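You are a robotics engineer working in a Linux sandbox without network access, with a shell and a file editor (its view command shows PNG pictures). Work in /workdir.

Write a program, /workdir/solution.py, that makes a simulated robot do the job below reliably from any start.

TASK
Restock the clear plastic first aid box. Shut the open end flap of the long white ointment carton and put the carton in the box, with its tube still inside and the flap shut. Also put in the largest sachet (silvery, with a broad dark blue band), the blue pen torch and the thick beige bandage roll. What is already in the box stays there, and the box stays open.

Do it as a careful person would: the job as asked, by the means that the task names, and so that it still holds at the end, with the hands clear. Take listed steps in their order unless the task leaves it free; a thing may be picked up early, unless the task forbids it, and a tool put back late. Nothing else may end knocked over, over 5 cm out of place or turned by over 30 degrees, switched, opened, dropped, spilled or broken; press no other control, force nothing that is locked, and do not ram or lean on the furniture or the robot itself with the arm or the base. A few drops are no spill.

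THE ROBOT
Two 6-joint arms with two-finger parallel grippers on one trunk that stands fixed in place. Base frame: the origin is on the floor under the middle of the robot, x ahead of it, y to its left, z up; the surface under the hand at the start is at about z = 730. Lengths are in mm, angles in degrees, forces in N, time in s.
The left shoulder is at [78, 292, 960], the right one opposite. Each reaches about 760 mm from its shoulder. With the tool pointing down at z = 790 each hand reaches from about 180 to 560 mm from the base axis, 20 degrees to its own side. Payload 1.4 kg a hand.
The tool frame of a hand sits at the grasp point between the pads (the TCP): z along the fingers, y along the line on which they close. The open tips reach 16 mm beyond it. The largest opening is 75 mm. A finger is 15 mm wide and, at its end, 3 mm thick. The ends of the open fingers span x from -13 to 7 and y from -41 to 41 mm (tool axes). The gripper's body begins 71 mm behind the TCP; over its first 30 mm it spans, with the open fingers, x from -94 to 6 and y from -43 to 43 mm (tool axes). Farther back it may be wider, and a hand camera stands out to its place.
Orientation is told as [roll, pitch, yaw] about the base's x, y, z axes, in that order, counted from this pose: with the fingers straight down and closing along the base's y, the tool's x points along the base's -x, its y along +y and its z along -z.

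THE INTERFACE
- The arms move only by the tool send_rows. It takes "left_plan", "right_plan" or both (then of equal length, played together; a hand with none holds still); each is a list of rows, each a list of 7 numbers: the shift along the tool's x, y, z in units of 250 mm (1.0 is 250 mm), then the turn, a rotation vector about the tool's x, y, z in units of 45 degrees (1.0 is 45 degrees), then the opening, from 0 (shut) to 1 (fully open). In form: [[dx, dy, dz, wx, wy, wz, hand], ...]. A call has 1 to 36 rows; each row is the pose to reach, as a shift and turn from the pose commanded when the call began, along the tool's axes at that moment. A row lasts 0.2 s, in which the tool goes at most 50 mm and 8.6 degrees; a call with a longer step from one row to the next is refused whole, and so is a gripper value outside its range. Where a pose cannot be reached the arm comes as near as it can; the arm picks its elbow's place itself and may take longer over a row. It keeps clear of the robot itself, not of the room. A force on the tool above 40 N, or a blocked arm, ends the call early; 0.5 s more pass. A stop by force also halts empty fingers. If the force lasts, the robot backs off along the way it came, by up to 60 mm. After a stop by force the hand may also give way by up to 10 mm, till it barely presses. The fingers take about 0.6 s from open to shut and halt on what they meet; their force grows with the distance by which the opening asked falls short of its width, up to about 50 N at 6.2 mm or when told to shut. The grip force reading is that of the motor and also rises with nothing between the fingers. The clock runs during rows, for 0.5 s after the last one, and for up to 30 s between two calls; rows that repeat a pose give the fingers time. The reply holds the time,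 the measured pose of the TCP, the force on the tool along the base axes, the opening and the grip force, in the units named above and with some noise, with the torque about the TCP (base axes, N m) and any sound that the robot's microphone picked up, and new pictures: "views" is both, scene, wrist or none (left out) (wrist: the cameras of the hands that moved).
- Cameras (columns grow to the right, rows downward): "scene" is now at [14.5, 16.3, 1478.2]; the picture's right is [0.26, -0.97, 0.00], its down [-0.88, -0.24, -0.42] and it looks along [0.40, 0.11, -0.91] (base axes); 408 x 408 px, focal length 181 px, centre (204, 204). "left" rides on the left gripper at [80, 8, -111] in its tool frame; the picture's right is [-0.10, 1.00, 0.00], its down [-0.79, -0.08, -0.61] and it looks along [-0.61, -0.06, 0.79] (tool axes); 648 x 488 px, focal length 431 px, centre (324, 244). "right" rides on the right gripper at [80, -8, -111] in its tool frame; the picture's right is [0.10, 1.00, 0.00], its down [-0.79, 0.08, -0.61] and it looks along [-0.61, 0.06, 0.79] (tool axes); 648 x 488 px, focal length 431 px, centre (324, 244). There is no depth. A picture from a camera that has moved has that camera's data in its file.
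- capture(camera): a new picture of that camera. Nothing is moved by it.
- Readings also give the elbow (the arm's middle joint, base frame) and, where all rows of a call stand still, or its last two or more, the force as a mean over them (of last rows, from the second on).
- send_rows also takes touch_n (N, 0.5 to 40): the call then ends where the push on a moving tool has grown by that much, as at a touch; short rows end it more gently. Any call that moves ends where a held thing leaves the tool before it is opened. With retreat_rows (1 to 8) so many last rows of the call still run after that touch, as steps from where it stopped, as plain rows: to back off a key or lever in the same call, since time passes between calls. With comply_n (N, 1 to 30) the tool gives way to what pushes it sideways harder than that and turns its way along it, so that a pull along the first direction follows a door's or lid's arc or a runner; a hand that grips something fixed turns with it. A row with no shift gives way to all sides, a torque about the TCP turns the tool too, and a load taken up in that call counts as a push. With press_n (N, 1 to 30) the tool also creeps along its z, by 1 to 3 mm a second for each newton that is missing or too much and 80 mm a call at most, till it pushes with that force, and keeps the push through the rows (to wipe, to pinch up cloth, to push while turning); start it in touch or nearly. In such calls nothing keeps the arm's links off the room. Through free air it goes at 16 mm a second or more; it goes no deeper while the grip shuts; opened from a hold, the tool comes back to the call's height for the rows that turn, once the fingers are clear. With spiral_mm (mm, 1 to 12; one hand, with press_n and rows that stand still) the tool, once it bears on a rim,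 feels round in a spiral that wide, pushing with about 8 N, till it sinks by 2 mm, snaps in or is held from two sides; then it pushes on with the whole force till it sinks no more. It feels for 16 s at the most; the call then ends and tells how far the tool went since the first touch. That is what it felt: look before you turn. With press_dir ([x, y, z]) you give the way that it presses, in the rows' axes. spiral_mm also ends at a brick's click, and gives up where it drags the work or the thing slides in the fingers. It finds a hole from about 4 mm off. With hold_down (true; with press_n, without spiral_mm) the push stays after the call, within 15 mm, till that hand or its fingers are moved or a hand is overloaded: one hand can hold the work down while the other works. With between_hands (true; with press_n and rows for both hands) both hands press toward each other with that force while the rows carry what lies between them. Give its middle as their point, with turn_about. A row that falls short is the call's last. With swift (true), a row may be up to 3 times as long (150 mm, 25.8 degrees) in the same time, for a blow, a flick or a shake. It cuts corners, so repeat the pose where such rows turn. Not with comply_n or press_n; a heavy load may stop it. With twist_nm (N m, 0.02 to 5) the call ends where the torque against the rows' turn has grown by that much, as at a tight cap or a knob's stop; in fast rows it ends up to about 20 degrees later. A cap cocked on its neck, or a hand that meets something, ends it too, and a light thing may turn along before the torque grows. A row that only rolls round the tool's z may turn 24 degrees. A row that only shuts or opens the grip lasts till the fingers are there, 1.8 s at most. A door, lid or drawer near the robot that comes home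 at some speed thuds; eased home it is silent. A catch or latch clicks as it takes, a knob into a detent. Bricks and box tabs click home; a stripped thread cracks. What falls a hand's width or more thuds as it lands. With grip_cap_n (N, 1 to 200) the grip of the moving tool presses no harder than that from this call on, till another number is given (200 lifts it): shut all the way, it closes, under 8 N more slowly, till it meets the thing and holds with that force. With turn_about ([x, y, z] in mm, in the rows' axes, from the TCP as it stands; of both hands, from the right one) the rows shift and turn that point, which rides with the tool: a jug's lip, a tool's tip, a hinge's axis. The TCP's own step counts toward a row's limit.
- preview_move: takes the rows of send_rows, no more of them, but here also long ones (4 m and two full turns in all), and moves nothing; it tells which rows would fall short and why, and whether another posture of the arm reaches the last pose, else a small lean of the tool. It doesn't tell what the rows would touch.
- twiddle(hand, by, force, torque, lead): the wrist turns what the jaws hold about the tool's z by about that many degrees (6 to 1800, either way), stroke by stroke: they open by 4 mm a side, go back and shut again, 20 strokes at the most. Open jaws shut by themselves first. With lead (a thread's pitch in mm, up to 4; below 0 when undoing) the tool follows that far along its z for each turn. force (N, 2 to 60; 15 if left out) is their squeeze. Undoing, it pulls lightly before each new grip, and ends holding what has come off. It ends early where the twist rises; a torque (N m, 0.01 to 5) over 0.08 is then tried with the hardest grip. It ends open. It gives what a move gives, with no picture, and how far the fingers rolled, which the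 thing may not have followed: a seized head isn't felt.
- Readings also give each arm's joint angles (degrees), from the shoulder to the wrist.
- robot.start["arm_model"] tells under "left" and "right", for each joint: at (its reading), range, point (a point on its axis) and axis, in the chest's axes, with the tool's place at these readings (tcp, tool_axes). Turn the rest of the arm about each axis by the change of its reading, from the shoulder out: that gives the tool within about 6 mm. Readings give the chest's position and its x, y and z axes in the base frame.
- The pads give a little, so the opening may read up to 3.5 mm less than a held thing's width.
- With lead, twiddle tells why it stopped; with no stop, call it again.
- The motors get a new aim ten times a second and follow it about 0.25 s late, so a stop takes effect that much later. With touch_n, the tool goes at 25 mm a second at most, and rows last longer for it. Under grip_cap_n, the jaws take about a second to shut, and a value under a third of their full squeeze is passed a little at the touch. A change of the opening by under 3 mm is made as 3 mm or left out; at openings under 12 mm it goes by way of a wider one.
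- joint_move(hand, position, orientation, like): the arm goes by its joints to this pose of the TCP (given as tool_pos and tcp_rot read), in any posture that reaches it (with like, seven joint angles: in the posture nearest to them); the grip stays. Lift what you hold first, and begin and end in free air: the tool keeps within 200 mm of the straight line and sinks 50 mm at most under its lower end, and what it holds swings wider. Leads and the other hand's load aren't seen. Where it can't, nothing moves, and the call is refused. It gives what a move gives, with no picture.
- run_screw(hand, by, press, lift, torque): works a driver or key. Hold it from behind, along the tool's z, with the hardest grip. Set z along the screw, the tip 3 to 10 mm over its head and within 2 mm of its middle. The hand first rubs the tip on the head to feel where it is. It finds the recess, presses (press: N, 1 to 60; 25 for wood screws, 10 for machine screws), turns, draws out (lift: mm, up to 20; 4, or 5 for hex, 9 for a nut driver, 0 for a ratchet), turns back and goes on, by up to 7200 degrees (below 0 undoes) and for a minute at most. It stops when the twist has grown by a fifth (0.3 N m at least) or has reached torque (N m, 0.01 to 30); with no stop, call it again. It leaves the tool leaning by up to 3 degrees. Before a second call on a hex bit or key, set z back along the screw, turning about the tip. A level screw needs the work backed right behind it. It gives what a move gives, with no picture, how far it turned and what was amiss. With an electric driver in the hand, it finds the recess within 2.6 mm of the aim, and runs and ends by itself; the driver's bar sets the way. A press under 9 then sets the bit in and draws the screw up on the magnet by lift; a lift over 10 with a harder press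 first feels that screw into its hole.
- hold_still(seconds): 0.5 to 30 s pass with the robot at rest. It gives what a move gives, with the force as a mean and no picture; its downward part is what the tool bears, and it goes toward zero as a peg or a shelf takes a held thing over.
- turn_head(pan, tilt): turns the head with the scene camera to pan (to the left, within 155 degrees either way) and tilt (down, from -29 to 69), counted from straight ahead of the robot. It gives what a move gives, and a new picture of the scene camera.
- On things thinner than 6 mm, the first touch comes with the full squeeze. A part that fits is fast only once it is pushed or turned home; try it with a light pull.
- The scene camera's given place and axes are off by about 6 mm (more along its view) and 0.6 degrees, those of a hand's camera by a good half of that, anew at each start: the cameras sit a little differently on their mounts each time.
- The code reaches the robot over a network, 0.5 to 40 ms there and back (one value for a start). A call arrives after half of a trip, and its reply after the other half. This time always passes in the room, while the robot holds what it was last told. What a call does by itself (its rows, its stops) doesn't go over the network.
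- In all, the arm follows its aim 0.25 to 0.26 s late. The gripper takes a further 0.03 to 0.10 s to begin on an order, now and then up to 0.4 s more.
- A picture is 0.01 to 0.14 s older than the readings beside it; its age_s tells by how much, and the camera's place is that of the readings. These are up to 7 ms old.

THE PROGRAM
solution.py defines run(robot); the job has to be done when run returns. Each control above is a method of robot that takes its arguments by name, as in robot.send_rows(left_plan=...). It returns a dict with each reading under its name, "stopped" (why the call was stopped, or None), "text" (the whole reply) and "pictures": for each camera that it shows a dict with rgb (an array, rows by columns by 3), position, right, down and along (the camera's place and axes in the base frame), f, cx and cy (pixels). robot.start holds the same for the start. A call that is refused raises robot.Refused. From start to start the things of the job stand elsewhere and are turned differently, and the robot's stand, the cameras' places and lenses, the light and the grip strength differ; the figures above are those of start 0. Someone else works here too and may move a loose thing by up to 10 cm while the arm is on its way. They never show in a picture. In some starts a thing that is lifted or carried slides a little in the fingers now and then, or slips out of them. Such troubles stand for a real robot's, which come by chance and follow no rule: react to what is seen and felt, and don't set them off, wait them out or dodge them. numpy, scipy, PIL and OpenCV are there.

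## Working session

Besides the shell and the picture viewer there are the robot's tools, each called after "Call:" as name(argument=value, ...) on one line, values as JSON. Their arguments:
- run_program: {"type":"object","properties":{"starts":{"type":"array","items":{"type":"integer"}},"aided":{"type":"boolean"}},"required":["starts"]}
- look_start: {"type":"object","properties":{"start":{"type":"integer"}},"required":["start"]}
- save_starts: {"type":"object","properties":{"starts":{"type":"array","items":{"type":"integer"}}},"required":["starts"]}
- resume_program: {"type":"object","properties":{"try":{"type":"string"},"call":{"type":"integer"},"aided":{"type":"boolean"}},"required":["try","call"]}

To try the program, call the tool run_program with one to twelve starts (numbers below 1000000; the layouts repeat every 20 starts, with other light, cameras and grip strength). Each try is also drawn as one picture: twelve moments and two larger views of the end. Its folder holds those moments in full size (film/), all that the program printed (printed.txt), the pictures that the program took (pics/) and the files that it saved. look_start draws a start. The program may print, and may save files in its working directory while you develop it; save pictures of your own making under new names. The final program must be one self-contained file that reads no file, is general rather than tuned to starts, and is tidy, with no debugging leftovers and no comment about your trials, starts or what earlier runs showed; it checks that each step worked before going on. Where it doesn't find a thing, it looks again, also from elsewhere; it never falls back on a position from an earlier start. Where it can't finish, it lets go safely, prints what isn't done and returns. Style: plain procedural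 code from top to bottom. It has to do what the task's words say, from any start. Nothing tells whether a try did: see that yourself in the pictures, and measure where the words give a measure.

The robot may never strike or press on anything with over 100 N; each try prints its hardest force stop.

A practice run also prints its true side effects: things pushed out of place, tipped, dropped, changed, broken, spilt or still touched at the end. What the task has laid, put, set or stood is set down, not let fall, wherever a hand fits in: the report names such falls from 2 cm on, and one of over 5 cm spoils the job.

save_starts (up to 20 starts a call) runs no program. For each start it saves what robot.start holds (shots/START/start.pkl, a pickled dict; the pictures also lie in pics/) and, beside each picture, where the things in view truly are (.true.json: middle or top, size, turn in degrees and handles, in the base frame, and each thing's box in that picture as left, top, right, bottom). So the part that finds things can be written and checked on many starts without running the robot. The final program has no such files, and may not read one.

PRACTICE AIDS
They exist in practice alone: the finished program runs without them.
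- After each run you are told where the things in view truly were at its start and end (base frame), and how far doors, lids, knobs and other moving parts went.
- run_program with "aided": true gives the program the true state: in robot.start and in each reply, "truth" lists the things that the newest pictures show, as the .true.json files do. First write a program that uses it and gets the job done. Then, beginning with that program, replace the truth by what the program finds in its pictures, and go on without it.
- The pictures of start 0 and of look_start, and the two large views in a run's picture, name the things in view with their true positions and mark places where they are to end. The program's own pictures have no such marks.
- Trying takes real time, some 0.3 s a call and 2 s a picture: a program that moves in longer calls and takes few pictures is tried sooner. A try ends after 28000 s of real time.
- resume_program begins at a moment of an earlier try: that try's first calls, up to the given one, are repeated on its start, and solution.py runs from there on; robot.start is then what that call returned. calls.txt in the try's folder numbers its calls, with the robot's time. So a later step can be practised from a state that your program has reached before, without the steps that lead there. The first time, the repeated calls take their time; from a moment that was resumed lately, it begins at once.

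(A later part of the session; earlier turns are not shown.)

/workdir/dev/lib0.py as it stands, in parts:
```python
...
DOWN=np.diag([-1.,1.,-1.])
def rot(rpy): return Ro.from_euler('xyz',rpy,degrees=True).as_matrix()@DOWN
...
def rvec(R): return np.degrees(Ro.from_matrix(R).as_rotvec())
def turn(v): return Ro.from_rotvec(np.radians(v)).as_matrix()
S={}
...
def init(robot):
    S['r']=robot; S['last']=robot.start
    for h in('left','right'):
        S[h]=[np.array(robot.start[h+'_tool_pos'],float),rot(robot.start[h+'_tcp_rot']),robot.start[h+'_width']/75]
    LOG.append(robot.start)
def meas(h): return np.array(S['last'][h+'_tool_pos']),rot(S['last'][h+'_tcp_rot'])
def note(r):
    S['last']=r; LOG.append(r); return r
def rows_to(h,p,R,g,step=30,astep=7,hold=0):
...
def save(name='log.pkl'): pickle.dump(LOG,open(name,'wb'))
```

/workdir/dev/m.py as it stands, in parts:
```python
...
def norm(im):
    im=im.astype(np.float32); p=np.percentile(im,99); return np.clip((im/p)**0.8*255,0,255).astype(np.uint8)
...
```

View /workdir/dev/a.png

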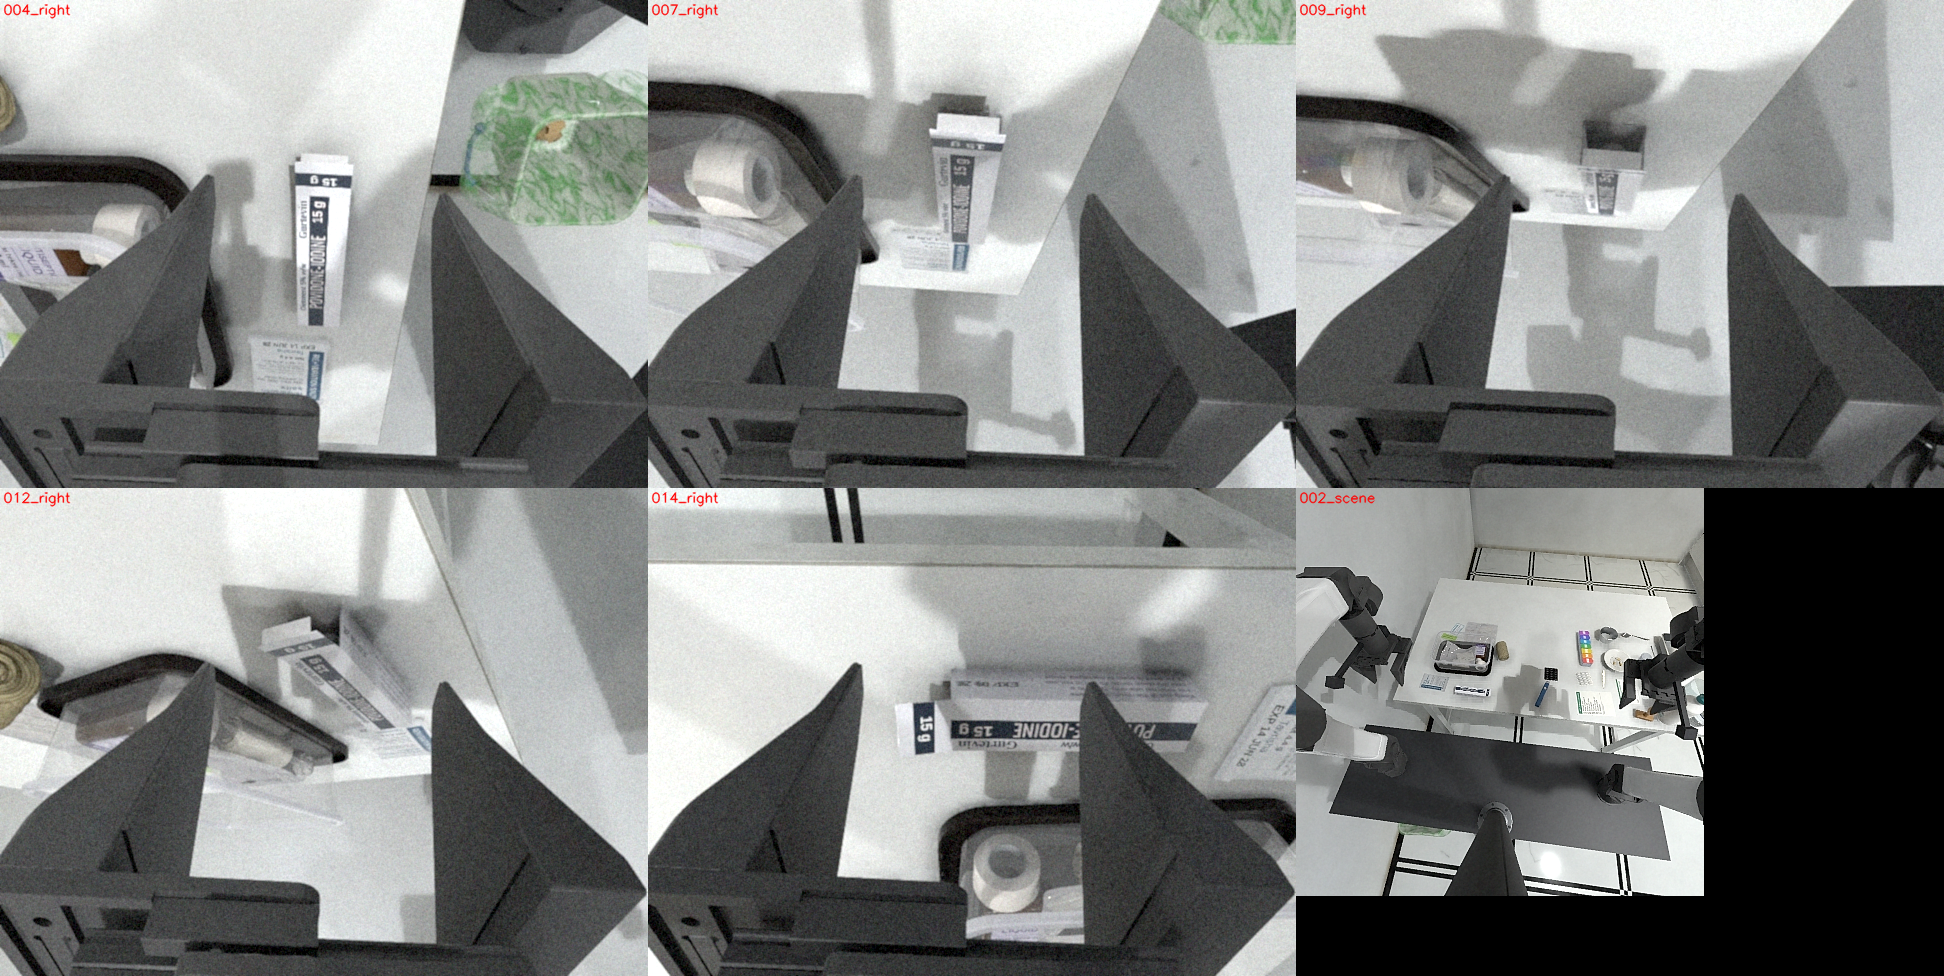

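View /workdir/dev/b.png

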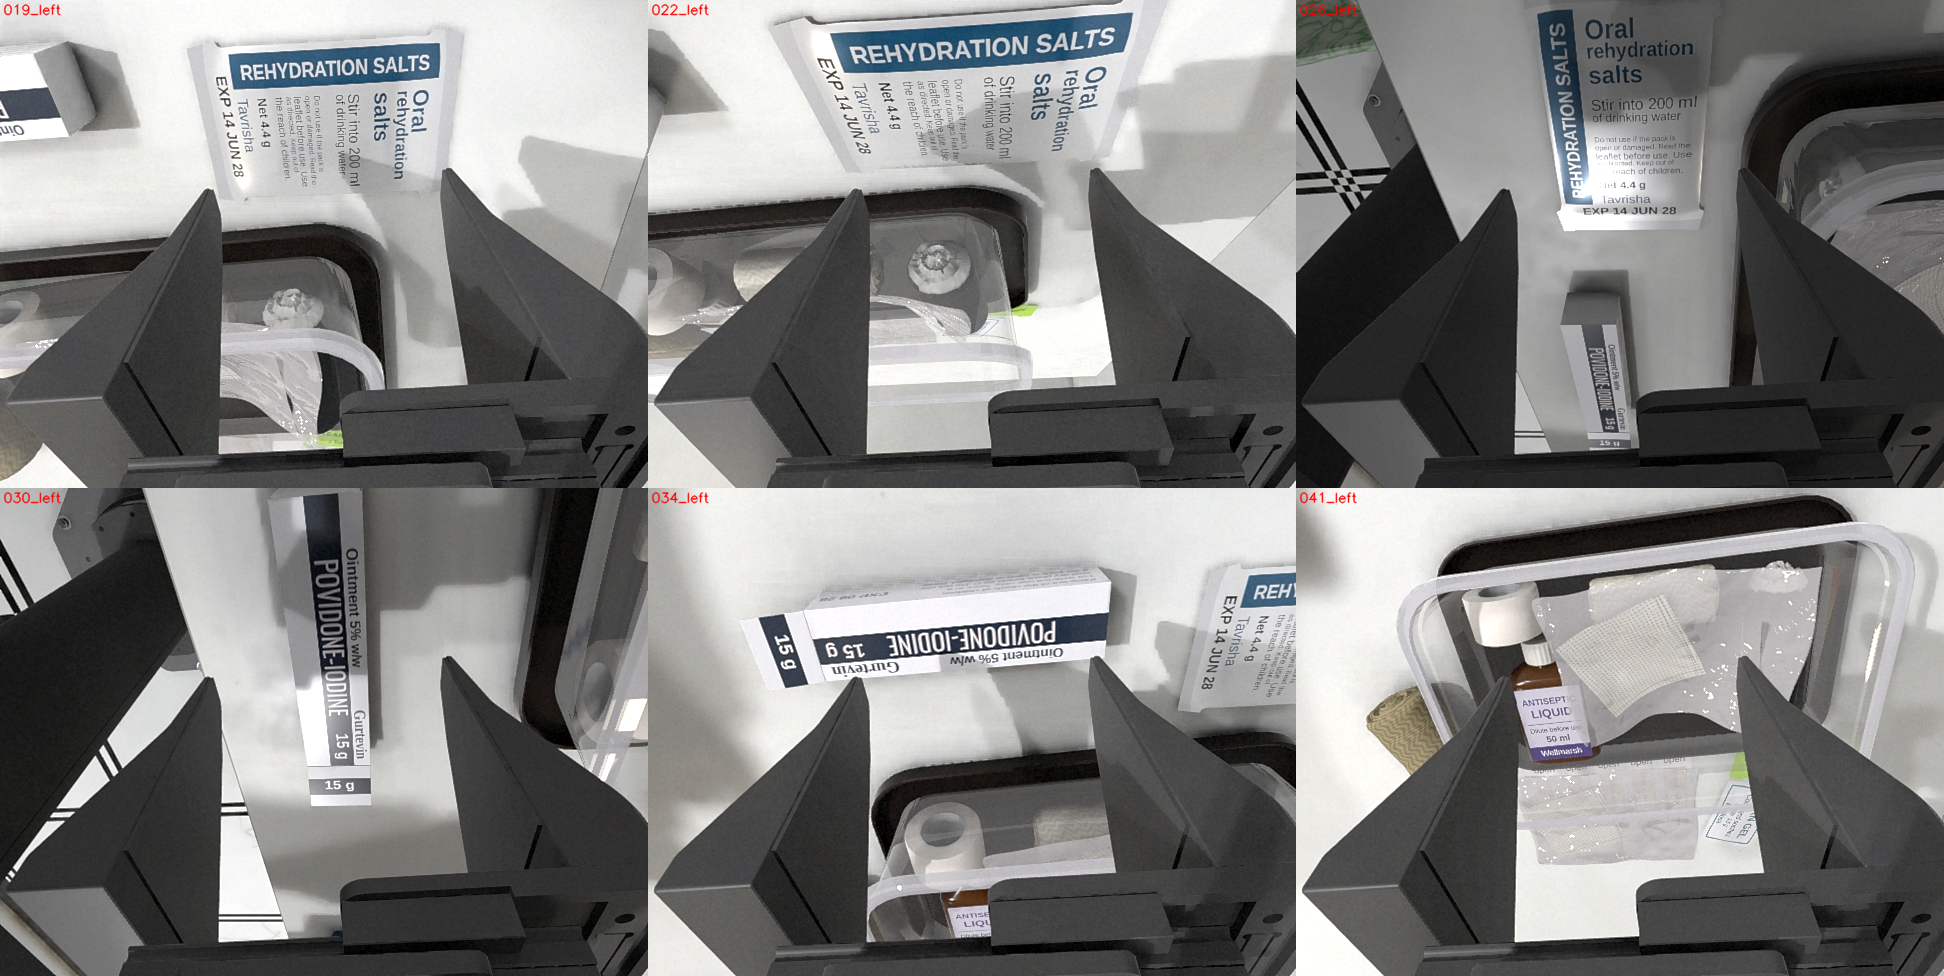

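```bash
cd /workdir; cat > dev/kin.py <<'E'
JOINTS=[0,1,3,4,5,6]
def skew(a): return np.array([[0,-a[2],a[1]],[a[2],0,-a[0]],[-a[1],a[0],0.]])
def arm_of(start,h):
    m=start['arm_model'][h]; c=np.array(start['chest position'],float)
    ax=np.array(m['axis'],float)[JOINTS]; ax/=np.linalg.norm(ax,axis=1)[:,None]
    u,_,v=np.linalg.svd(np.array(m['tool_axes']).T)
    return dict(at=np.array(m['at'])[JOINTS],lim=np.array(m['range'])[JOINTS],pt=np.array(m['point'])[JOINTS]+c,ax=ax,K=[skew(a) for a in ax],tcp=np.array(m['tcp'])+c,R=u@v)
def fk(A,q):
    R=np.eye(3); t=np.zeros(3); pts=[]; axs=[]
    for K,a,p,d in zip(A['K'],A['ax'],A['pt'],np.radians(q-A['at'])):
        pts.append(R@p+t); axs.append(R@a)
        Q=np.eye(3)+np.sin(d)*K+(1-np.cos(d))*K@K
        t=t+R@(p-Q@p); R=R@Q
    return R@A['tcp']+t,R@A['R'],np.array(pts),np.array(axs)
def ik(A,p,R,q,margin=3.):
    q=np.array(q,float)
    for _ in range(40):
        t,Q,pts,axs=fk(A,q)
        e=np.r_[p-t,200*cv2.Rodrigues(R@Q.T)[0].ravel()]
        if np.linalg.norm(e)<0.3: return q
        J=np.vstack([np.cross(axs,t-pts).T,200*axs.T])
        d=np.degrees(np.linalg.solve(J.T@J+100*np.eye(6),J.T@e))
        q=np.clip(q+d*min(1,30/np.abs(d).max()),A['lim'][:,0]+margin,A['lim'][:,1]-margin)
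    return None
E
cat > dev/t1.py <<'E'
exec(open('dev/lib0.py').read()); exec(open('dev/kin.py').read())
L=pickle.load(open('runs/003_start6/log.pkl','rb'))
for h in('left','right'):
    A=arm_of(L[0],h)
    E=[]
    for r in L:
        p,R,_,_=fk(A,np.array(r[h+'_joint angles'])[JOINTS])
        E.append(np.r_[p-r[h+'_tool_pos'],rvec(R@rot(r[h+'_tcp_rot']).T),r['chest position']])
    E=np.array(E); print(h,np.abs(E).max(0),E.std(0))
    print(fk(A,np.array([0,0,90,0,90,0.])))
print([k for k in L[2]])
E
python3 dev/t1.py
```

```text
left [  0.9   0.5   0.8   0.1   0.1   0.1   0.3   0.2 959.8] [0.2 0.2 0.2 0.  0.  0.1 0.  0.  0. ]
(array([ 565.6,  299.8, 1239.9]), array([[-0.,  0.,  1.],
       [-0.,  1., -0.],
       [-1., -0., -0.]]), array([[  60.3,  299.8,  918.9],
       [  80.3,  299.8,  959.8],
       [  80.4,  299.8, 1223.8],
       [ 325.3,  299.7, 1283.8],
       [ 399.4,  299.8, 1323.3],
       [ 434.6,  299.8, 1283.9]]), array([[ 0.,  0., -1.],
       [ 0.,  1.,  0.],
       [ 0.,  1.,  0.],
       [ 0.,  1., -0.],
       [ 0., -0.,  1.],
       [-1.,  0.,  0.]]))
right [  1.    0.5   0.7   0.1   0.1   0.1   0.3   0.2 959.8] [0.2 0.2 0.2 0.  0.  0.  0.  0.  0. ]
(array([ 565.5, -300.2, 1239.8]), array([[ 0.,  0.,  1.],
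       [-0.,  1., -0.],
       [-1., -0.,  0.]]), array([[  60.3, -300.2,  918.9],
       [  80.3, -300.2,  959.8],
       [  80.3, -300.1, 1223.8],
       [ 325.3, -300.2, 1283.8],
       [ 399.3, -300.2, 1323.3],
       [ 434.6, -300.2, 1283.8]]), array([[ 0.,  0.,  1.],
       [-0.,  1.,  0.],
       [-0.,  1., -0.],
       [-0.,  1.,  0.],
       [ 0.,  0., -1.],
       [ 1., -0.,  0.]]))
['stopped', 'text', 'clock', 'left_tool_pos', 'left_tcp_rot', 'left_wrist_force', 'left_torque', 'left_width', 'left_finger_force', 'left_joint angles', 'left_elbow', 'right_tool_pos', 'right_tcp_rot', 'right_wrist_force', 'right_torque', 'right_width', 'right_finger_force', 'right_joint angles', 'right_elbow', "left joints allow a turn about the tool's z of", 'chest position', 'chest axes', 'head pan, tilt', 'truth', 'pictures']
```

```bash
cd /workdir; cat > dev/lib1.py <<'E'
def q_now(h): return np.array(S['last'][h+'_joint angles'])[JOINTS]
def jmove(h,q,g=None,**kw):
    A=S['A'][h]; g=S[h][2] if g is None else g
    q0=ik(A,S[h][0],S[h][1],q_now(h),0.)
    if q0 is None: q0=q_now(h)
    for n in range(1,200):
        P=[fk(A,q0+(q-q0)*k/n)[:2] for k in range(n+1)]
        P[0]=(S[h][0],S[h][1])
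        if all(np.linalg.norm(a[0]-b[0])<40 and np.linalg.norm(rvec(a[1].T@b[1]))<8 for a,b in zip(P,P[1:])): break
    P=P[1:]+[P[-1]]
    while P:
        C,P=P[:36],P[36:]; p0,R0,_=S[h]
        rows=[[float(x) for x in np.r_[R0.T@(p-p0)/250,rvec(R0.T@R)/45,g]] for p,R in C]
        r=note(S['r'].send_rows(**{h+'_plan':rows},**({} if P else kw)))
        S[h]=[C[-1][0],C[-1][1],g]
    if r['stopped'] or 'out of reach' in r['text']: print(r['stopped'],r['text'][-300:]); S[h][0],S[h][1]=meas(h)
    return r
E
cat dev/lib0.py dev/kin.py dev/lib1.py > solution.py; cat >> solution.py <<'E'
def run(robot):
    init(robot); S['A']={h:arm_of(robot.start,h) for h in('left','right')}
    T={t['name']:t for t in robot.start['truth']}
    rng=np.random.default_rng(1)
    home={'left':[250,400,1000],'right':[250,-400,1000]}
    qh={h:ik(S['A'][h],np.array(home[h]),rot([0,0,0]),q_now(h)) for h in home}
    for h in home: jmove(h,qh[h])
    note(robot.capture(camera='scene'))
    tgt=np.array(T['ointment carton']['centre'])*0.6+np.array(T['first aid box']['centre'])*0.2+0.2*np.array(T['ointment carton']['centre']); tgt[2]=740
    for h in home:
        A=S['A'][h]; n=0
        for it in range(3000):
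            t=tgt+np.r_[rng.normal(0,40,2),0]
            az=np.degrees(np.arctan2(t[1]-A['pt'][0][1],t[0]-60))
            R=turn([0,0,az])@turn([0,-rng.uniform(-10,40),0])@turn([rng.uniform(-20,20),0,0])@turn([0,0,rng.uniform(-90,90)])@DOWN
            d=np.array([-0.48,0,0.877]); dist=rng.uniform(250,400)
            p=t-R@(np.array([80,0,-111])+d*dist)
            if p[2]<845 or p[0]<200 or abs(p[1]-home['left' if h=='right' else 'right'][1])<260: continue
            q=ik(A,p,R,qh[h],6)
            if q is None: continue
            q0=q_now(h)
            if min(fk(A,q0+(q-q0)*k/10)[0][2] for k in range(11))<835: continue
            jmove(h,q,views='wrist'); n+=1
            if n==22: break
        jmove(h,qh[h])
    for g in (1,.75,.5,.25,0):
        note(robot.send_rows(left_plan=[[0,0,0,0,0,0,g]],right_plan=[[0,0,0,0,0,0,g]],views='wrist'))
    save()
E
```

```text
(no output)
```

Call:
run_program(starts=[0,4,8], aided=true)

```text
start 0: the program crashed; ended at 5 s after 3 calls; force stops 0; side effects: none; picture: runs/004_start0/film.png
truly, at the start (base frame, mm): carton flap middle [283.0, 47.0, 758.0], turned to 100.0 degrees (shut 0.0, open 150.0); ointment carton middle [334.0, 96.0, 742.0], turned -136.0 degrees; first aid box middle [492.0, 18.0, 770.0], turned -44.0 degrees; rehydration salts sachet middle [469.0, 187.0, 732.0]; pen torch middle [257.0, -93.0, 738.0], turned -53.0 degrees; crepe bandage middle [409.0, -129.0, 750.0]; torch key middle [271.0, -112.0, 748.0], slid to -0.0 (shut 0.0, open 2.0); surgical tape roll middle [402.0, -6.0, 757.0], turned 45.0 degrees; blister pack middle [198.0, -226.0, 732.0], turned -45.0 degrees; bottle cap middle [432.0, -15.0, 750.0], turned 46.0 degrees; antiseptic bottle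 middle [460.0, -43.0, 750.0], turned 46.0 degrees; gauze bandage middle [467.0, 51.0, 751.0]; gauze swab middle [480.0, 18.0, 757.0], its own corners [[437.0, -2.0, 769.0], [500.0, -26.0, 751.0], [525.0, 37.0, 750.0], [463.0, 62.0, 771.0]], 100% lying open; clear plastic bag middle [502.0, 35.0, 761.0]; first aid lid middle [492.0, 18.0, 736.0], turned 136.0 degrees; cotton wool roll middle [547.0, 71.0, 753.0]
truly, at the end (base frame, mm): carton flap middle [283.0, 47.0, 758.0], turned to 100.0 degrees (shut 0.0, open 150.0); ointment carton middle [334.0, 96.0, 742.0], turned -136.0 degrees; first aid box middle [492.0, 18.0, 770.0], turned -44.0 degrees; rehydration salts sachet middle [469.0, 187.0, 732.0]; pen torch middle [257.0, -93.0, 738.0], turned -53.0 degrees; crepe bandage middle [409.0, -129.0, 750.0]; Friday lid middle [218.0, -455.0, 754.0], turned to -0.0 degrees (shut 0.0, open 125.0); Thursday lid middle [199.0, -438.0, 754.0], turned to -0.0 degrees (shut 0.0, open 125.0); Saturday lid middle [237.0, -473.0, 754.0], turned to -0.0 degrees (shut 0.0, open 125.0); Sunday lid middle [256.0, -491.0, 754.0], turned to -0.0 degrees (shut 0.0, open 125.0); pill box middle [199.0, -437.0, 741.0], turned -43.0 degrees; steel gallipot middle [180.0, -569.0, 748.0], turned -45.0 degrees; blister pack middle [198.0, -226.0, 732.0], turned -45.0 degrees; capsule dish middle [64.0, -495.0, 740.0], turned -45.0 degrees; medicine cup middle [-4.0, -583.0, 751.0], turned -45.0 degrees; inspection card middle [-57.0, -417.0, 730.0], its own corners [[-124.0, -410.0, 730.0], [-42.0, -484.0, 730.0], [11.0, -424.0, 730.0], [-71.0, -351.0, 730.0]], 100% lying open
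truly, parts that move: carton flap turns from 0 (shut) to 150 (open) degrees: 100 at the start, 100 to 100 on the way, 100 at the end; torch key slides from 0 (shut) to 2 (open) mm: -0 at the start, -0 to -0 on the way, -0 at the end; Friday lid turns from 0 (shut) to 125 (open) degrees: -0 at the start, -0 to -0 on the way, -0 at the end; Thursday lid turns from 0 (shut) to 125 (open) degrees: -0 at the start, -0 to -0 on the way, -0 at the end; Saturday lid turns from 0 (shut) to 125 (open) degrees: -0 at the start, -0 to -0 on the way, -0 at the end; Sunday lid turns from 0 (shut) to 125 (open) degrees: -0 at the start, -0 to -0 on the way, -0 at the end
Traceback (most recent call last):
  File "solution.py", line 96, in run
    q0=q_now(h)
  File "solution.py", line 59, in q_now
    def q_now(h): return np.array(S['last'][h+'_joint angles'])[JOINTS]
                                  ~~~~~~~~~^^^^^^^^^^^^^^^^^^^
KeyError: 'left_joint angles'

start 4: the program crashed; ended at 4 s after 3 calls; force stops 0; side effects: none; picture: runs/004_start4/film.png
truly, at the start (base frame, mm): carton flap middle [318.0, 83.0, 758.0], turned to 100.0 degrees (shut 0.0, open 150.0); ointment carton middle [369.0, 131.0, 742.0], turned -136.0 degrees; first aid box middle [528.0, 53.0, 770.0], turned -44.0 degrees; rehydration salts sachet middle [505.0, 222.0, 732.0]; pen torch middle [303.0, -38.0, 738.0], turned -93.0 degrees; crepe bandage middle [445.0, -93.0, 750.0]; Wednesday lid middle [215.0, -385.0, 754.0], turned to -0.0 degrees (shut 0.0, open 125.0); Thursday lid middle [234.0, -402.0, 754.0], turned to -0.0 degrees (shut 0.0, open 125.0); Tuesday lid middle [196.0, -367.0, 754.0], turned to -0.0 degrees (shut 0.0, open 125.0); Friday lid middle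 [253.0, -420.0, 754.0], turned to -0.0 degrees (shut 0.0, open 125.0); Saturday lid middle [272.0, -438.0, 754.0], turned to -0.0 degrees (shut 0.0, open 125.0); pill box middle [235.0, -402.0, 741.0], turned -43.0 degrees; Sunday lid middle [291.0, -455.0, 754.0], turned to -0.0 degrees (shut 0.0, open 125.0); blister pack middle [233.0, -191.0, 732.0], turned -45.0 degrees; surgical tape roll middle [438.0, 29.0, 757.0], turned 45.0 degrees; gauze bandage middle [503.0, 87.0, 751.0]
truly, at the end (base frame, mm): carton flap middle [318.0, 83.0, 758.0], turned to 100.0 degrees (shut 0.0, open 150.0); ointment carton middle [369.0, 131.0, 742.0], turned -136.0 degrees; first aid box middle [528.0, 53.0, 770.0], turned -44.0 degrees; rehydration salts sachet middle [505.0, 222.0, 732.0]; pen torch middle [303.0, -38.0, 738.0], turned -93.0 degrees; crepe bandage middle [445.0, -93.0, 750.0]; Thursday lid middle [234.0, -402.0, 754.0], turned to -0.0 degrees (shut 0.0, open 125.0); Friday lid middle [253.0, -420.0, 754.0], turned to -0.0 degrees (shut 0.0, open 125.0); Wednesday lid middle [215.0, -385.0, 754.0], turned to -0.0 degrees (shut 0.0, open 125.0); Saturday lid middle [272.0, -438.0, 754.0], turned to -0.0 degrees (shut 0.0, open 125.0); Tuesday lid middle [196.0, -367.0, 754.0], turned to -0.0 degrees (shut 0.0, open 125.0); Sunday lid middle [291.0, -455.0, 754.0], turned to -0.0 degrees (shut 0.0, open 125.0); pill box middle [235.0, -402.0, 741.0], turned -43.0 degrees; steel gallipot middle [216.0, -534.0, 748.0], turned -45.0 degrees; blister pack middle [233.0, -191.0, 732.0], turned -45.0 degrees; medicine cup middle [32.0, -548.0, 751.0], turned -45.0 degrees
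truly, parts that move: carton flap turns from 0 (shut) to 150 (open) degrees: 100 at the start, 100 to 100 on the way, 100 at the end; Wednesday lid turns from 0 (shut) to 125 (open) degrees: -0 at the start, -0 to -0 on the way, -0 at the end; Thursday lid turns from 0 (shut) to 125 (open) degrees: -0 at the start, -0 to -0 on the way, -0 at the end; Tuesday lid turns from 0 (shut) to 125 (open) degrees: -0 at the start, -0 to -0 on the way, -0 at the end; Friday lid turns from 0 (shut) to 125 (open) degrees: -0 at the start, -0 to -0 on the way, -0 at the end; Saturday lid turns from 0 (shut) to 125 (open) degrees: -0 at the start, -0 to -0 on the way, -0 at the end; Sunday lid turns from 0 (shut) to 125 (open) degrees: -0 at the start, -0 to -0 on the way, -0 at the end; torch key slides from 0 (shut) to 2 (open) mm: -0 at the start, -0 to -0 on the way, -0 at the end
Traceback (most recent call last):
  File "solution.py", line 96, in run
    q0=q_now(h)
  File "solution.py", line 59, in q_now
    def q_now(h): return np.array(S['last'][h+'_joint angles'])[JOINTS]
                                  ~~~~~~~~~^^^^^^^^^^^^^^^^^^^
KeyError: 'left_joint angles'

start 8: the program crashed; ended at 5 s after 3 calls; force stops 0; side effects: none; picture: runs/004_start8/film.png
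truly, at the start (base frame, mm): carton flap middle [367.0, 83.0, 758.0], turned to 100.0 degrees (shut 0.0, open 150.0); ointment carton middle [368.0, 154.0, 742.0], turned -91.0 degrees; first aid box middle [536.0, 211.0, 770.0], turned 1.0 degrees; rehydration salts sachet middle [400.0, 314.0, 732.0]; pen torch middle [362.0, -110.0, 738.0], turned -82.0 degrees; crepe bandage middle [580.0, 48.0, 750.0]; torch key middle [365.0, -134.0, 748.0], slid to -0.0 (shut 0.0, open 2.0); gauze bandage middle [494.0, 217.0, 751.0]; clear plastic bag middle [530.0, 229.0, 761.0]; cotton wool roll middle [537.0, 288.0, 753.0]; gauze swab middle [527.0, 202.0, 757.0], its own corners [[510.0, 157.0, 769.0], [572.0, 185.0, 751.0], [545.0, 247.0, 750.0], [483.0, 221.0, 771.0]], 100% lying open; surgical tape roll middle [489.0, 130.0, 757.0], turned 90.0 degrees; first aid lid middle [536.0, 210.0, 736.0], turned -179.0 degrees; blister pack middle [500.0, -170.0, 732.0], turned 0.0 degrees; antiseptic bottle middle [555.0, 145.0, 750.0], turned 91.0 degrees; wipe sachet middle [644.0, 307.0, 732.0]
truly, at the end (base frame, mm): carton flap middle [367.0, 83.0, 758.0], turned to 100.0 degrees (shut 0.0, open 150.0); ointment carton middle [368.0, 154.0, 742.0], turned -91.0 degrees; first aid box middle [536.0, 211.0, 770.0], turned 1.0 degrees; rehydration salts sachet middle [400.0, 314.0, 732.0]; pen torch middle [362.0, -110.0, 738.0], turned -82.0 degrees; crepe bandage middle [580.0, 48.0, 750.0]; rubber stamp middle [350.0, -525.0, 769.0], turned 80.0 degrees; contents list middle [385.0, -345.0, 731.0], its own corners [[338.0, -422.0, 730.0], [443.0, -415.0, 730.0], [432.0, -268.0, 730.0], [328.0, -275.0, 731.0]], 100% lying open; lid middle [455.0, -590.0, 859.0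], turned 80.0 degrees; hand gel pump bottle middle [360.0, -615.0, 818.0], turned 100.0 degrees; inspection card middle [455.0, -485.0, 730.0], its own corners [[402.0, -528.0, 730.0], [512.0, -522.0, 730.0], [508.0, -442.0, 730.0], [398.0, -448.0, 730.0]], 100% lying open; medicine bottle middle [455.0, -590.0, 798.0], turned 80.0 degrees; tweezer arm middle [507.0, -391.0, 735.0], turned to -0.0 degrees (shut 0.0, open 2.0); blister pack middle [495.0, -310.0, 732.0], turned 14.0 degrees; tweezers middle [500.0, -390.0, 732.0], turned 84.0 degrees; water bottle middle [360.0, -720.0, 836.0], turned 100.0 degrees
truly, parts that move: carton flap turns from 0 (shut) to 150 (open) degrees: 100 at the start, 100 to 100 on the way, 100 at the end; torch key slides from 0 (shut) to 2 (open) mm: -0 at the start, -0 to -0 on the way, -0 at the end; Monday lid turns from 0 (shut) to 125 (open) degrees: -0 at the start, -0 to -0 on the way, -0 at the end; tweezer arm turns from 0 (shut) to 2 (open) degrees: -0 at the start, -0 to -0 on the way, -0 at the end
Traceback (most recent call last):
  File "solution.py", line 96, in run
    q0=q_now(h)
  File "solution.py", line 59, in q_now
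    def q_now(h): return np.array(S['last'][h+'_joint angles'])[JOINTS]
                                  ~~~~~~~~~^^^^^^^^^^^^^^^^^^^
KeyError: 'left_joint angles'
```

```bash
cd /workdir; sed -i "s/    S\['last'\]=r; LOG.append(r); return r/    S['last']={**S['last'],**r}; LOG.append(S['last']); return r/" dev/lib0.py solution.py; grep -n "S\['last'\]=" solution.py
```

```text
12:    S['r']=robot; S['last']=robot.start
18:    S['last']={**S['last'],**r}; LOG.append(S['last']); return r
```

Call:
run_program(starts=[0,4,8], aided=true)

```text
start 0: the program ran to its end; ended at 139 s after 54 calls; force stops 0; side effects: none; picture: runs/005_start0/film.png
truly, at the start (base frame, mm): carton flap middle [283.0, 47.0, 758.0], turned to 100.0 degrees (shut 0.0, open 150.0); ointment carton middle [334.0, 96.0, 742.0], turned -136.0 degrees; first aid box middle [492.0, 18.0, 770.0], turned -44.0 degrees; rehydration salts sachet middle [469.0, 187.0, 732.0]; pen torch middle [257.0, -93.0, 738.0], turned -53.0 degrees; crepe bandage middle [409.0, -129.0, 750.0]; torch key middle [271.0, -112.0, 748.0], slid to -0.0 (shut 0.0, open 2.0); surgical tape roll middle [402.0, -6.0, 757.0], turned 45.0 degrees; blister pack middle [198.0, -226.0, 732.0], turned -45.0 degrees; bottle cap middle [432.0, -15.0, 750.0], turned 46.0 degrees; antiseptic bottle middle [460.0, -43.0, 750.0], turned 46.0 degrees; gauze bandage middle [467.0, 51.0, 751.0]; gauze swab middle [480.0, 18.0, 757.0], its own corners [[437.0, -2.0, 769.0], [500.0, -26.0, 751.0], [525.0, 37.0, 750.0], [463.0, 62.0, 771.0]], 100% lying open; clear plastic bag middle [502.0, 35.0, 761.0]; first aid lid middle [492.0, 18.0, 736.0], turned 136.0 degrees; cotton wool roll middle [547.0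, 71.0, 753.0]
truly, at the end (base frame, mm): carton flap middle [283.0, 47.0, 758.0], turned to 100.0 degrees (shut 0.0, open 150.0); ointment carton middle [334.0, 96.0, 742.0], turned -136.0 degrees; first aid box middle [492.0, 18.0, 770.0], turned -44.0 degrees; rehydration salts sachet middle [469.0, 187.0, 732.0]; pen torch middle [257.0, -93.0, 738.0], turned -53.0 degrees; crepe bandage middle [409.0, -129.0, 750.0]; Friday lid middle [218.0, -455.0, 754.0], turned to -0.0 degrees (shut 0.0, open 125.0); Thursday lid middle [199.0, -438.0, 754.0], turned to -0.0 degrees (shut 0.0, open 125.0); Saturday lid middle [237.0, -473.0, 754.0], turned to -0.0 degrees (shut 0.0, open 125.0); Sunday lid middle [256.0, -491.0, 754.0], turned to -0.0 degrees (shut 0.0, open 125.0); pill box middle [199.0, -437.0, 741.0], turned -43.0 degrees; steel gallipot middle [180.0, -569.0, 748.0], turned -45.0 degrees; blister pack middle [198.0, -226.0, 732.0], turned -45.0 degrees; capsule dish middle [64.0, -495.0, 740.0], turned -45.0 degrees; medicine cup middle [-4.0, -583.0, 751.0], turned -45.0 degrees; inspection card middle [-57.0, -417.0, 730.0], its own corners [[-124.0, -410.0, 730.0], [-42.0, -484.0, 730.0], [11.0, -424.0, 730.0], [-71.0, -351.0, 730.0]], 100% lying open
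truly, parts that move: carton flap turns from 0 (shut) to 150 (open) degrees: 100 at the start, 100 to 100 on the way, 100 at the end; torch key slides from 0 (shut) to 2 (open) mm: -0 at the start, -0 to -0 on the way, -0 at the end; Friday lid turns from 0 (shut) to 125 (open) degrees: -0 at the start, -0 to -0 on the way, -0 at the end; Thursday lid turns from 0 (shut) to 125 (open) degrees: -0 at the start, -0 to -0 on the way, -0 at the end; Saturday lid turns from 0 (shut) to 125 (open) degrees: -0 at the start, -0 to -0 on the way, -0 at the end; Sunday lid turns from 0 (shut) to 125 (open) degrees: -0 at the start, -0 to -0 on the way, -0 at the end; Wednesday lid turns from 0 (shut) to 125 (open) degrees: -0 at the start, -0 to -0 on the way, -0 at the end; Tuesday lid turns from 0 (shut) to 125 (open) degrees: -0 at the start, -0 to -0 on the way, -0 at the end

start 4: the program ran to its end; ended at 128 s after 54 calls; force stops 0; side effects: none; picture: runs/005_start4/film.png
truly, at the start (base frame, mm): carton flap middle [318.0, 83.0, 758.0], turned to 100.0 degrees (shut 0.0, open 150.0); ointment carton middle [369.0, 131.0, 742.0], turned -136.0 degrees; first aid box middle [528.0, 53.0, 770.0], turned -44.0 degrees; rehydration salts sachet middle [505.0, 222.0, 732.0]; pen torch middle [303.0, -38.0, 738.0], turned -93.0 degrees; crepe bandage middle [445.0, -93.0, 750.0]; Wednesday lid middle [215.0, -385.0, 754.0], turned to -0.0 degrees (shut 0.0, open 125.0); Thursday lid middle [234.0, -402.0, 754.0], turned to -0.0 degrees (shut 0.0, open 125.0); Tuesday lid middle [196.0, -367.0, 754.0], turned to -0.0 degrees (shut 0.0, open 125.0); Friday lid middle [253.0, -420.0, 754.0], turned to -0.0 degrees (shut 0.0, open 125.0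); Saturday lid middle [272.0, -438.0, 754.0], turned to -0.0 degrees (shut 0.0, open 125.0); pill box middle [235.0, -402.0, 741.0], turned -43.0 degrees; Sunday lid middle [291.0, -455.0, 754.0], turned to -0.0 degrees (shut 0.0, open 125.0); blister pack middle [233.0, -191.0, 732.0], turned -45.0 degrees; surgical tape roll middle [438.0, 29.0, 757.0], turned 45.0 degrees; gauze bandage middle [503.0, 87.0, 751.0]
truly, at the end (base frame, mm): carton flap middle [318.0, 83.0, 758.0], turned to 100.0 degrees (shut 0.0, open 150.0); ointment carton middle [369.0, 131.0, 742.0], turned -136.0 degrees; first aid box middle [528.0, 53.0, 770.0], turned -44.0 degrees; rehydration salts sachet middle [505.0, 222.0, 732.0]; pen torch middle [303.0, -38.0, 738.0], turned -93.0 degrees; crepe bandage middle [445.0, -93.0, 750.0]; Thursday lid middle [234.0, -402.0, 754.0], turned to -0.0 degrees (shut 0.0, open 125.0); Friday lid middle [253.0, -420.0, 754.0], turned to -0.0 degrees (shut 0.0, open 125.0); Wednesday lid middle [215.0, -385.0, 754.0], turned to -0.0 degrees (shut 0.0, open 125.0); Saturday lid middle [272.0, -438.0, 754.0], turned to -0.0 degrees (shut 0.0, open 125.0); Tuesday lid middle [196.0, -367.0, 754.0], turned to -0.0 degrees (shut 0.0, open 125.0); Sunday lid middle [291.0, -455.0, 754.0], turned to -0.0 degrees (shut 0.0, open 125.0); pill box middle [235.0, -402.0, 741.0], turned -43.0 degrees; steel gallipot middle [216.0, -534.0, 748.0], turned -45.0 degrees; blister pack middle [233.0, -191.0, 732.0], turned -45.0 degrees; medicine cup middle [32.0, -548.0, 751.0], turned -45.0 degrees
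truly, parts that move: carton flap turns from 0 (shut) to 150 (open) degrees: 100 at the start, 100 to 100 on the way, 100 at the end; Wednesday lid turns from 0 (shut) to 125 (open) degrees: -0 at the start, -0 to -0 on the way, -0 at the end; Thursday lid turns from 0 (shut) to 125 (open) degrees: -0 at the start, -0 to -0 on the way, -0 at the end; Tuesday lid turns from 0 (shut) to 125 (open) degrees: -0 at the start, -0 to -0 on the way, -0 at the end; Friday lid turns from 0 (shut) to 125 (open) degrees: -0 at the start, -0 to -0 on the way, -0 at the end; Saturday lid turns from 0 (shut) to 125 (open) degrees: -0 at the start, -0 to -0 on the way, -0 at the end; Sunday lid turns from 0 (shut) to 125 (open) degrees: -0 at the start, -0 to -0 on the way, -0 at the end; torch key slides from 0 (shut) to 2 (open) mm: -0 at the start, -0 to -0 on the way, -0 at the end
None ce: 0.1
right_joint angles: [-23.1, -3.1, 0.0, 103.1, 79.9, 90.0, -22.8]
right_elbow: [64.9, -302.0, 1224.1]
left joints allow a turn about the tool's z of: [130.0, -120.0]
chest position: [-0.0, 0.0, 960.1]
chest axes: [[1.0, 0.0, 0.0], [0.0, 1.0, 0.0], [0.0, 0.0, 1.0]]
head pan, tilt: [-4.5, 54.2]
None ce: 0.1
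right_joint angles: [-23.1, -3.1, 0.0, 103.1, 79.9, 90.0, -22.8]
right_elbow: [64.9, -302.0, 1224.1]
left joints allow a turn about the tool's z of: [130.0, -130.0]
chest position: [-0.0, 0.0, 960.1]
chest axes: [[1.0, 0.0, 0.0], [0.0, 1.0, 0.0], [0.0, 0.0, 1.0]]
head pan, tilt: [-4.5, 54.2]

start 8: the program ran to its end; ended at 128 s after 54 calls; force stops 0; side effects: none; picture: runs/005_start8/film.png
truly, at the start (base frame, mm): carton flap middle [367.0, 83.0, 758.0], turned to 100.0 degrees (shut 0.0, open 150.0); ointment carton middle [368.0, 154.0, 742.0], turned -91.0 degrees; first aid box middle [536.0, 211.0, 770.0], turned 1.0 degrees; rehydration salts sachet middle [400.0, 314.0, 732.0]; pen torch middle [362.0, -110.0, 738.0], turned -82.0 degrees; crepe bandage middle [580.0, 48.0, 750.0]; torch key middle [365.0, -134.0, 748.0], slid to -0.0 (shut 0.0, open 2.0); gauze bandage middle [494.0, 217.0, 751.0]; clear plastic bag middle [530.0, 229.0, 761.0]; cotton wool roll middle [537.0, 288.0, 753.0]; gauze swab middle [527.0, 202.0, 757.0], its own corners [[510.0, 157.0, 769.0], [572.0, 185.0, 751.0], [545.0, 247.0, 750.0], [483.0, 221.0, 771.0]], 100% lying open; surgical tape roll middle [489.0, 130.0, 757.0], turned 90.0 degrees; first aid lid middle [536.0, 210.0, 736.0], turned -179.0 degrees; blister pack middle [500.0, -170.0, 732.0], turned 0.0 degrees; antiseptic bottle middle [555.0, 145.0, 750.0], turned 91.0 degrees; wipe sachet middle [644.0, 307.0, 732.0]
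truly, at the end (base frame, mm): carton flap middle [367.0, 83.0, 758.0], turned to 100.0 degrees (shut 0.0, open 150.0); ointment carton middle [368.0, 154.0, 742.0], turned -91.0 degrees; first aid box middle [536.0, 211.0, 770.0], turned 1.0 degrees; rehydration salts sachet middle [400.0, 314.0, 732.0]; pen torch middle [362.0, -110.0, 738.0], turned -82.0 degrees; crepe bandage middle [580.0, 48.0, 750.0]; rubber stamp middle [350.0, -525.0, 769.0], turned 80.0 degrees; contents list middle [385.0, -345.0, 731.0], its own corners [[338.0, -422.0, 730.0], [443.0, -415.0, 730.0], [432.0, -268.0, 730.0], [328.0, -275.0, 731.0]], 100% lying open; hand gel pump bottle middle [360.0, -615.0, 818.0], turned 100.0 degrees; lid middle [455.0, -590.0, 859.0], turned 80.0 degrees; inspection card middle [455.0, -485.0, 730.0], its own corners [[402.0, -528.0, 730.0], [512.0, -522.0, 730.0], [508.0, -442.0, 730.0], [398.0, -448.0, 730.0]], 100% lying open; medicine bottle middle [455.0, -590.0, 798.0], turned 80.0 degrees; blister pack middle [495.0, -310.0, 732.0], turned 14.0 degrees; water bottle middle [360.0, -720.0, 836.0], turned 100.0 degrees; torch key middle [365.0, -134.0, 748.0], slid to -0.0 (shut 0.0, open 2.0); gauze bandage middle [494.0, 217.0, 751.0]
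truly, parts that move: carton flap turns from 0 (shut) to 150 (open) degrees: 100 at the start, 100 to 100 on the way, 100 at the end; torch key slides from 0 (shut) to 2 (open) mm: -0 at the start, -0 to -0 on the way, -0 at the end; Monday lid turns from 0 (shut) to 125 (open) degrees: -0 at the start, -0 to -0 on the way, -0 at the end; tweezer arm turns from 0 (shut) to 2 (open) degrees: -0 at the start, -0 to -0 on the way, -0 at the end
None force: 0.0
right_joint angles: [-23.2, -3.1, 0.0, 103.0, 80.5, 90.3, -23.1]
right_elbow: [65.0, -302.1, 1223.8]
left joints allow a turn about the tool's z of: [120.0, 0.0]
chest position: [0.3, -0.1, 960.1]
chest axes: [[1.0, 0.0, 0.0], [0.0, 1.0, 0.0], [0.0, 0.0, 1.0]]
head pan, tilt: [17.7, 68.1]
None force: 0.0
right_joint angles: [-23.2, -3.1, 0.0, 103.0, 80.5, 90.3, -23.1]
right_elbow: [65.0, -302.1, 1223.8]
left joints allow a turn about the tool's z of: [120.0, 0.0]
chest position: [0.3, -0.1, 960.1]
chest axes: [[1.0, 0.0, 0.0], [0.0, 1.0, 0.0], [0.0, 0.0, 1.0]]
head pan, tilt: [17.7, 68.1]
```

```bash
cd /workdir; cat > dev/t2.py <<'E'
import cv2,numpy as np,sys
sys.path.insert(0,'dev'); from m import *
a=norm(cv2.imread('runs/003_start6/pics/034_left.png'))[60:220,80:480]
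b=norm(cv2.imread('runs/003_start6/pics/019_left.png'))[10:220,170:480]
a=cv2.resize(a,None,fx=3,fy=3,interpolation=cv2.INTER_CUBIC); b=cv2.resize(b,None,fx=3,fy=3,interpolation=cv2.INTER_CUBIC)
c=np.zeros((1110,1200,3),np.uint8); c[:480]=a; c[480:,:930]=b
cv2.imwrite('dev/a.png',c)
E
python3 dev/t2.py
```

```text
(no output)
```

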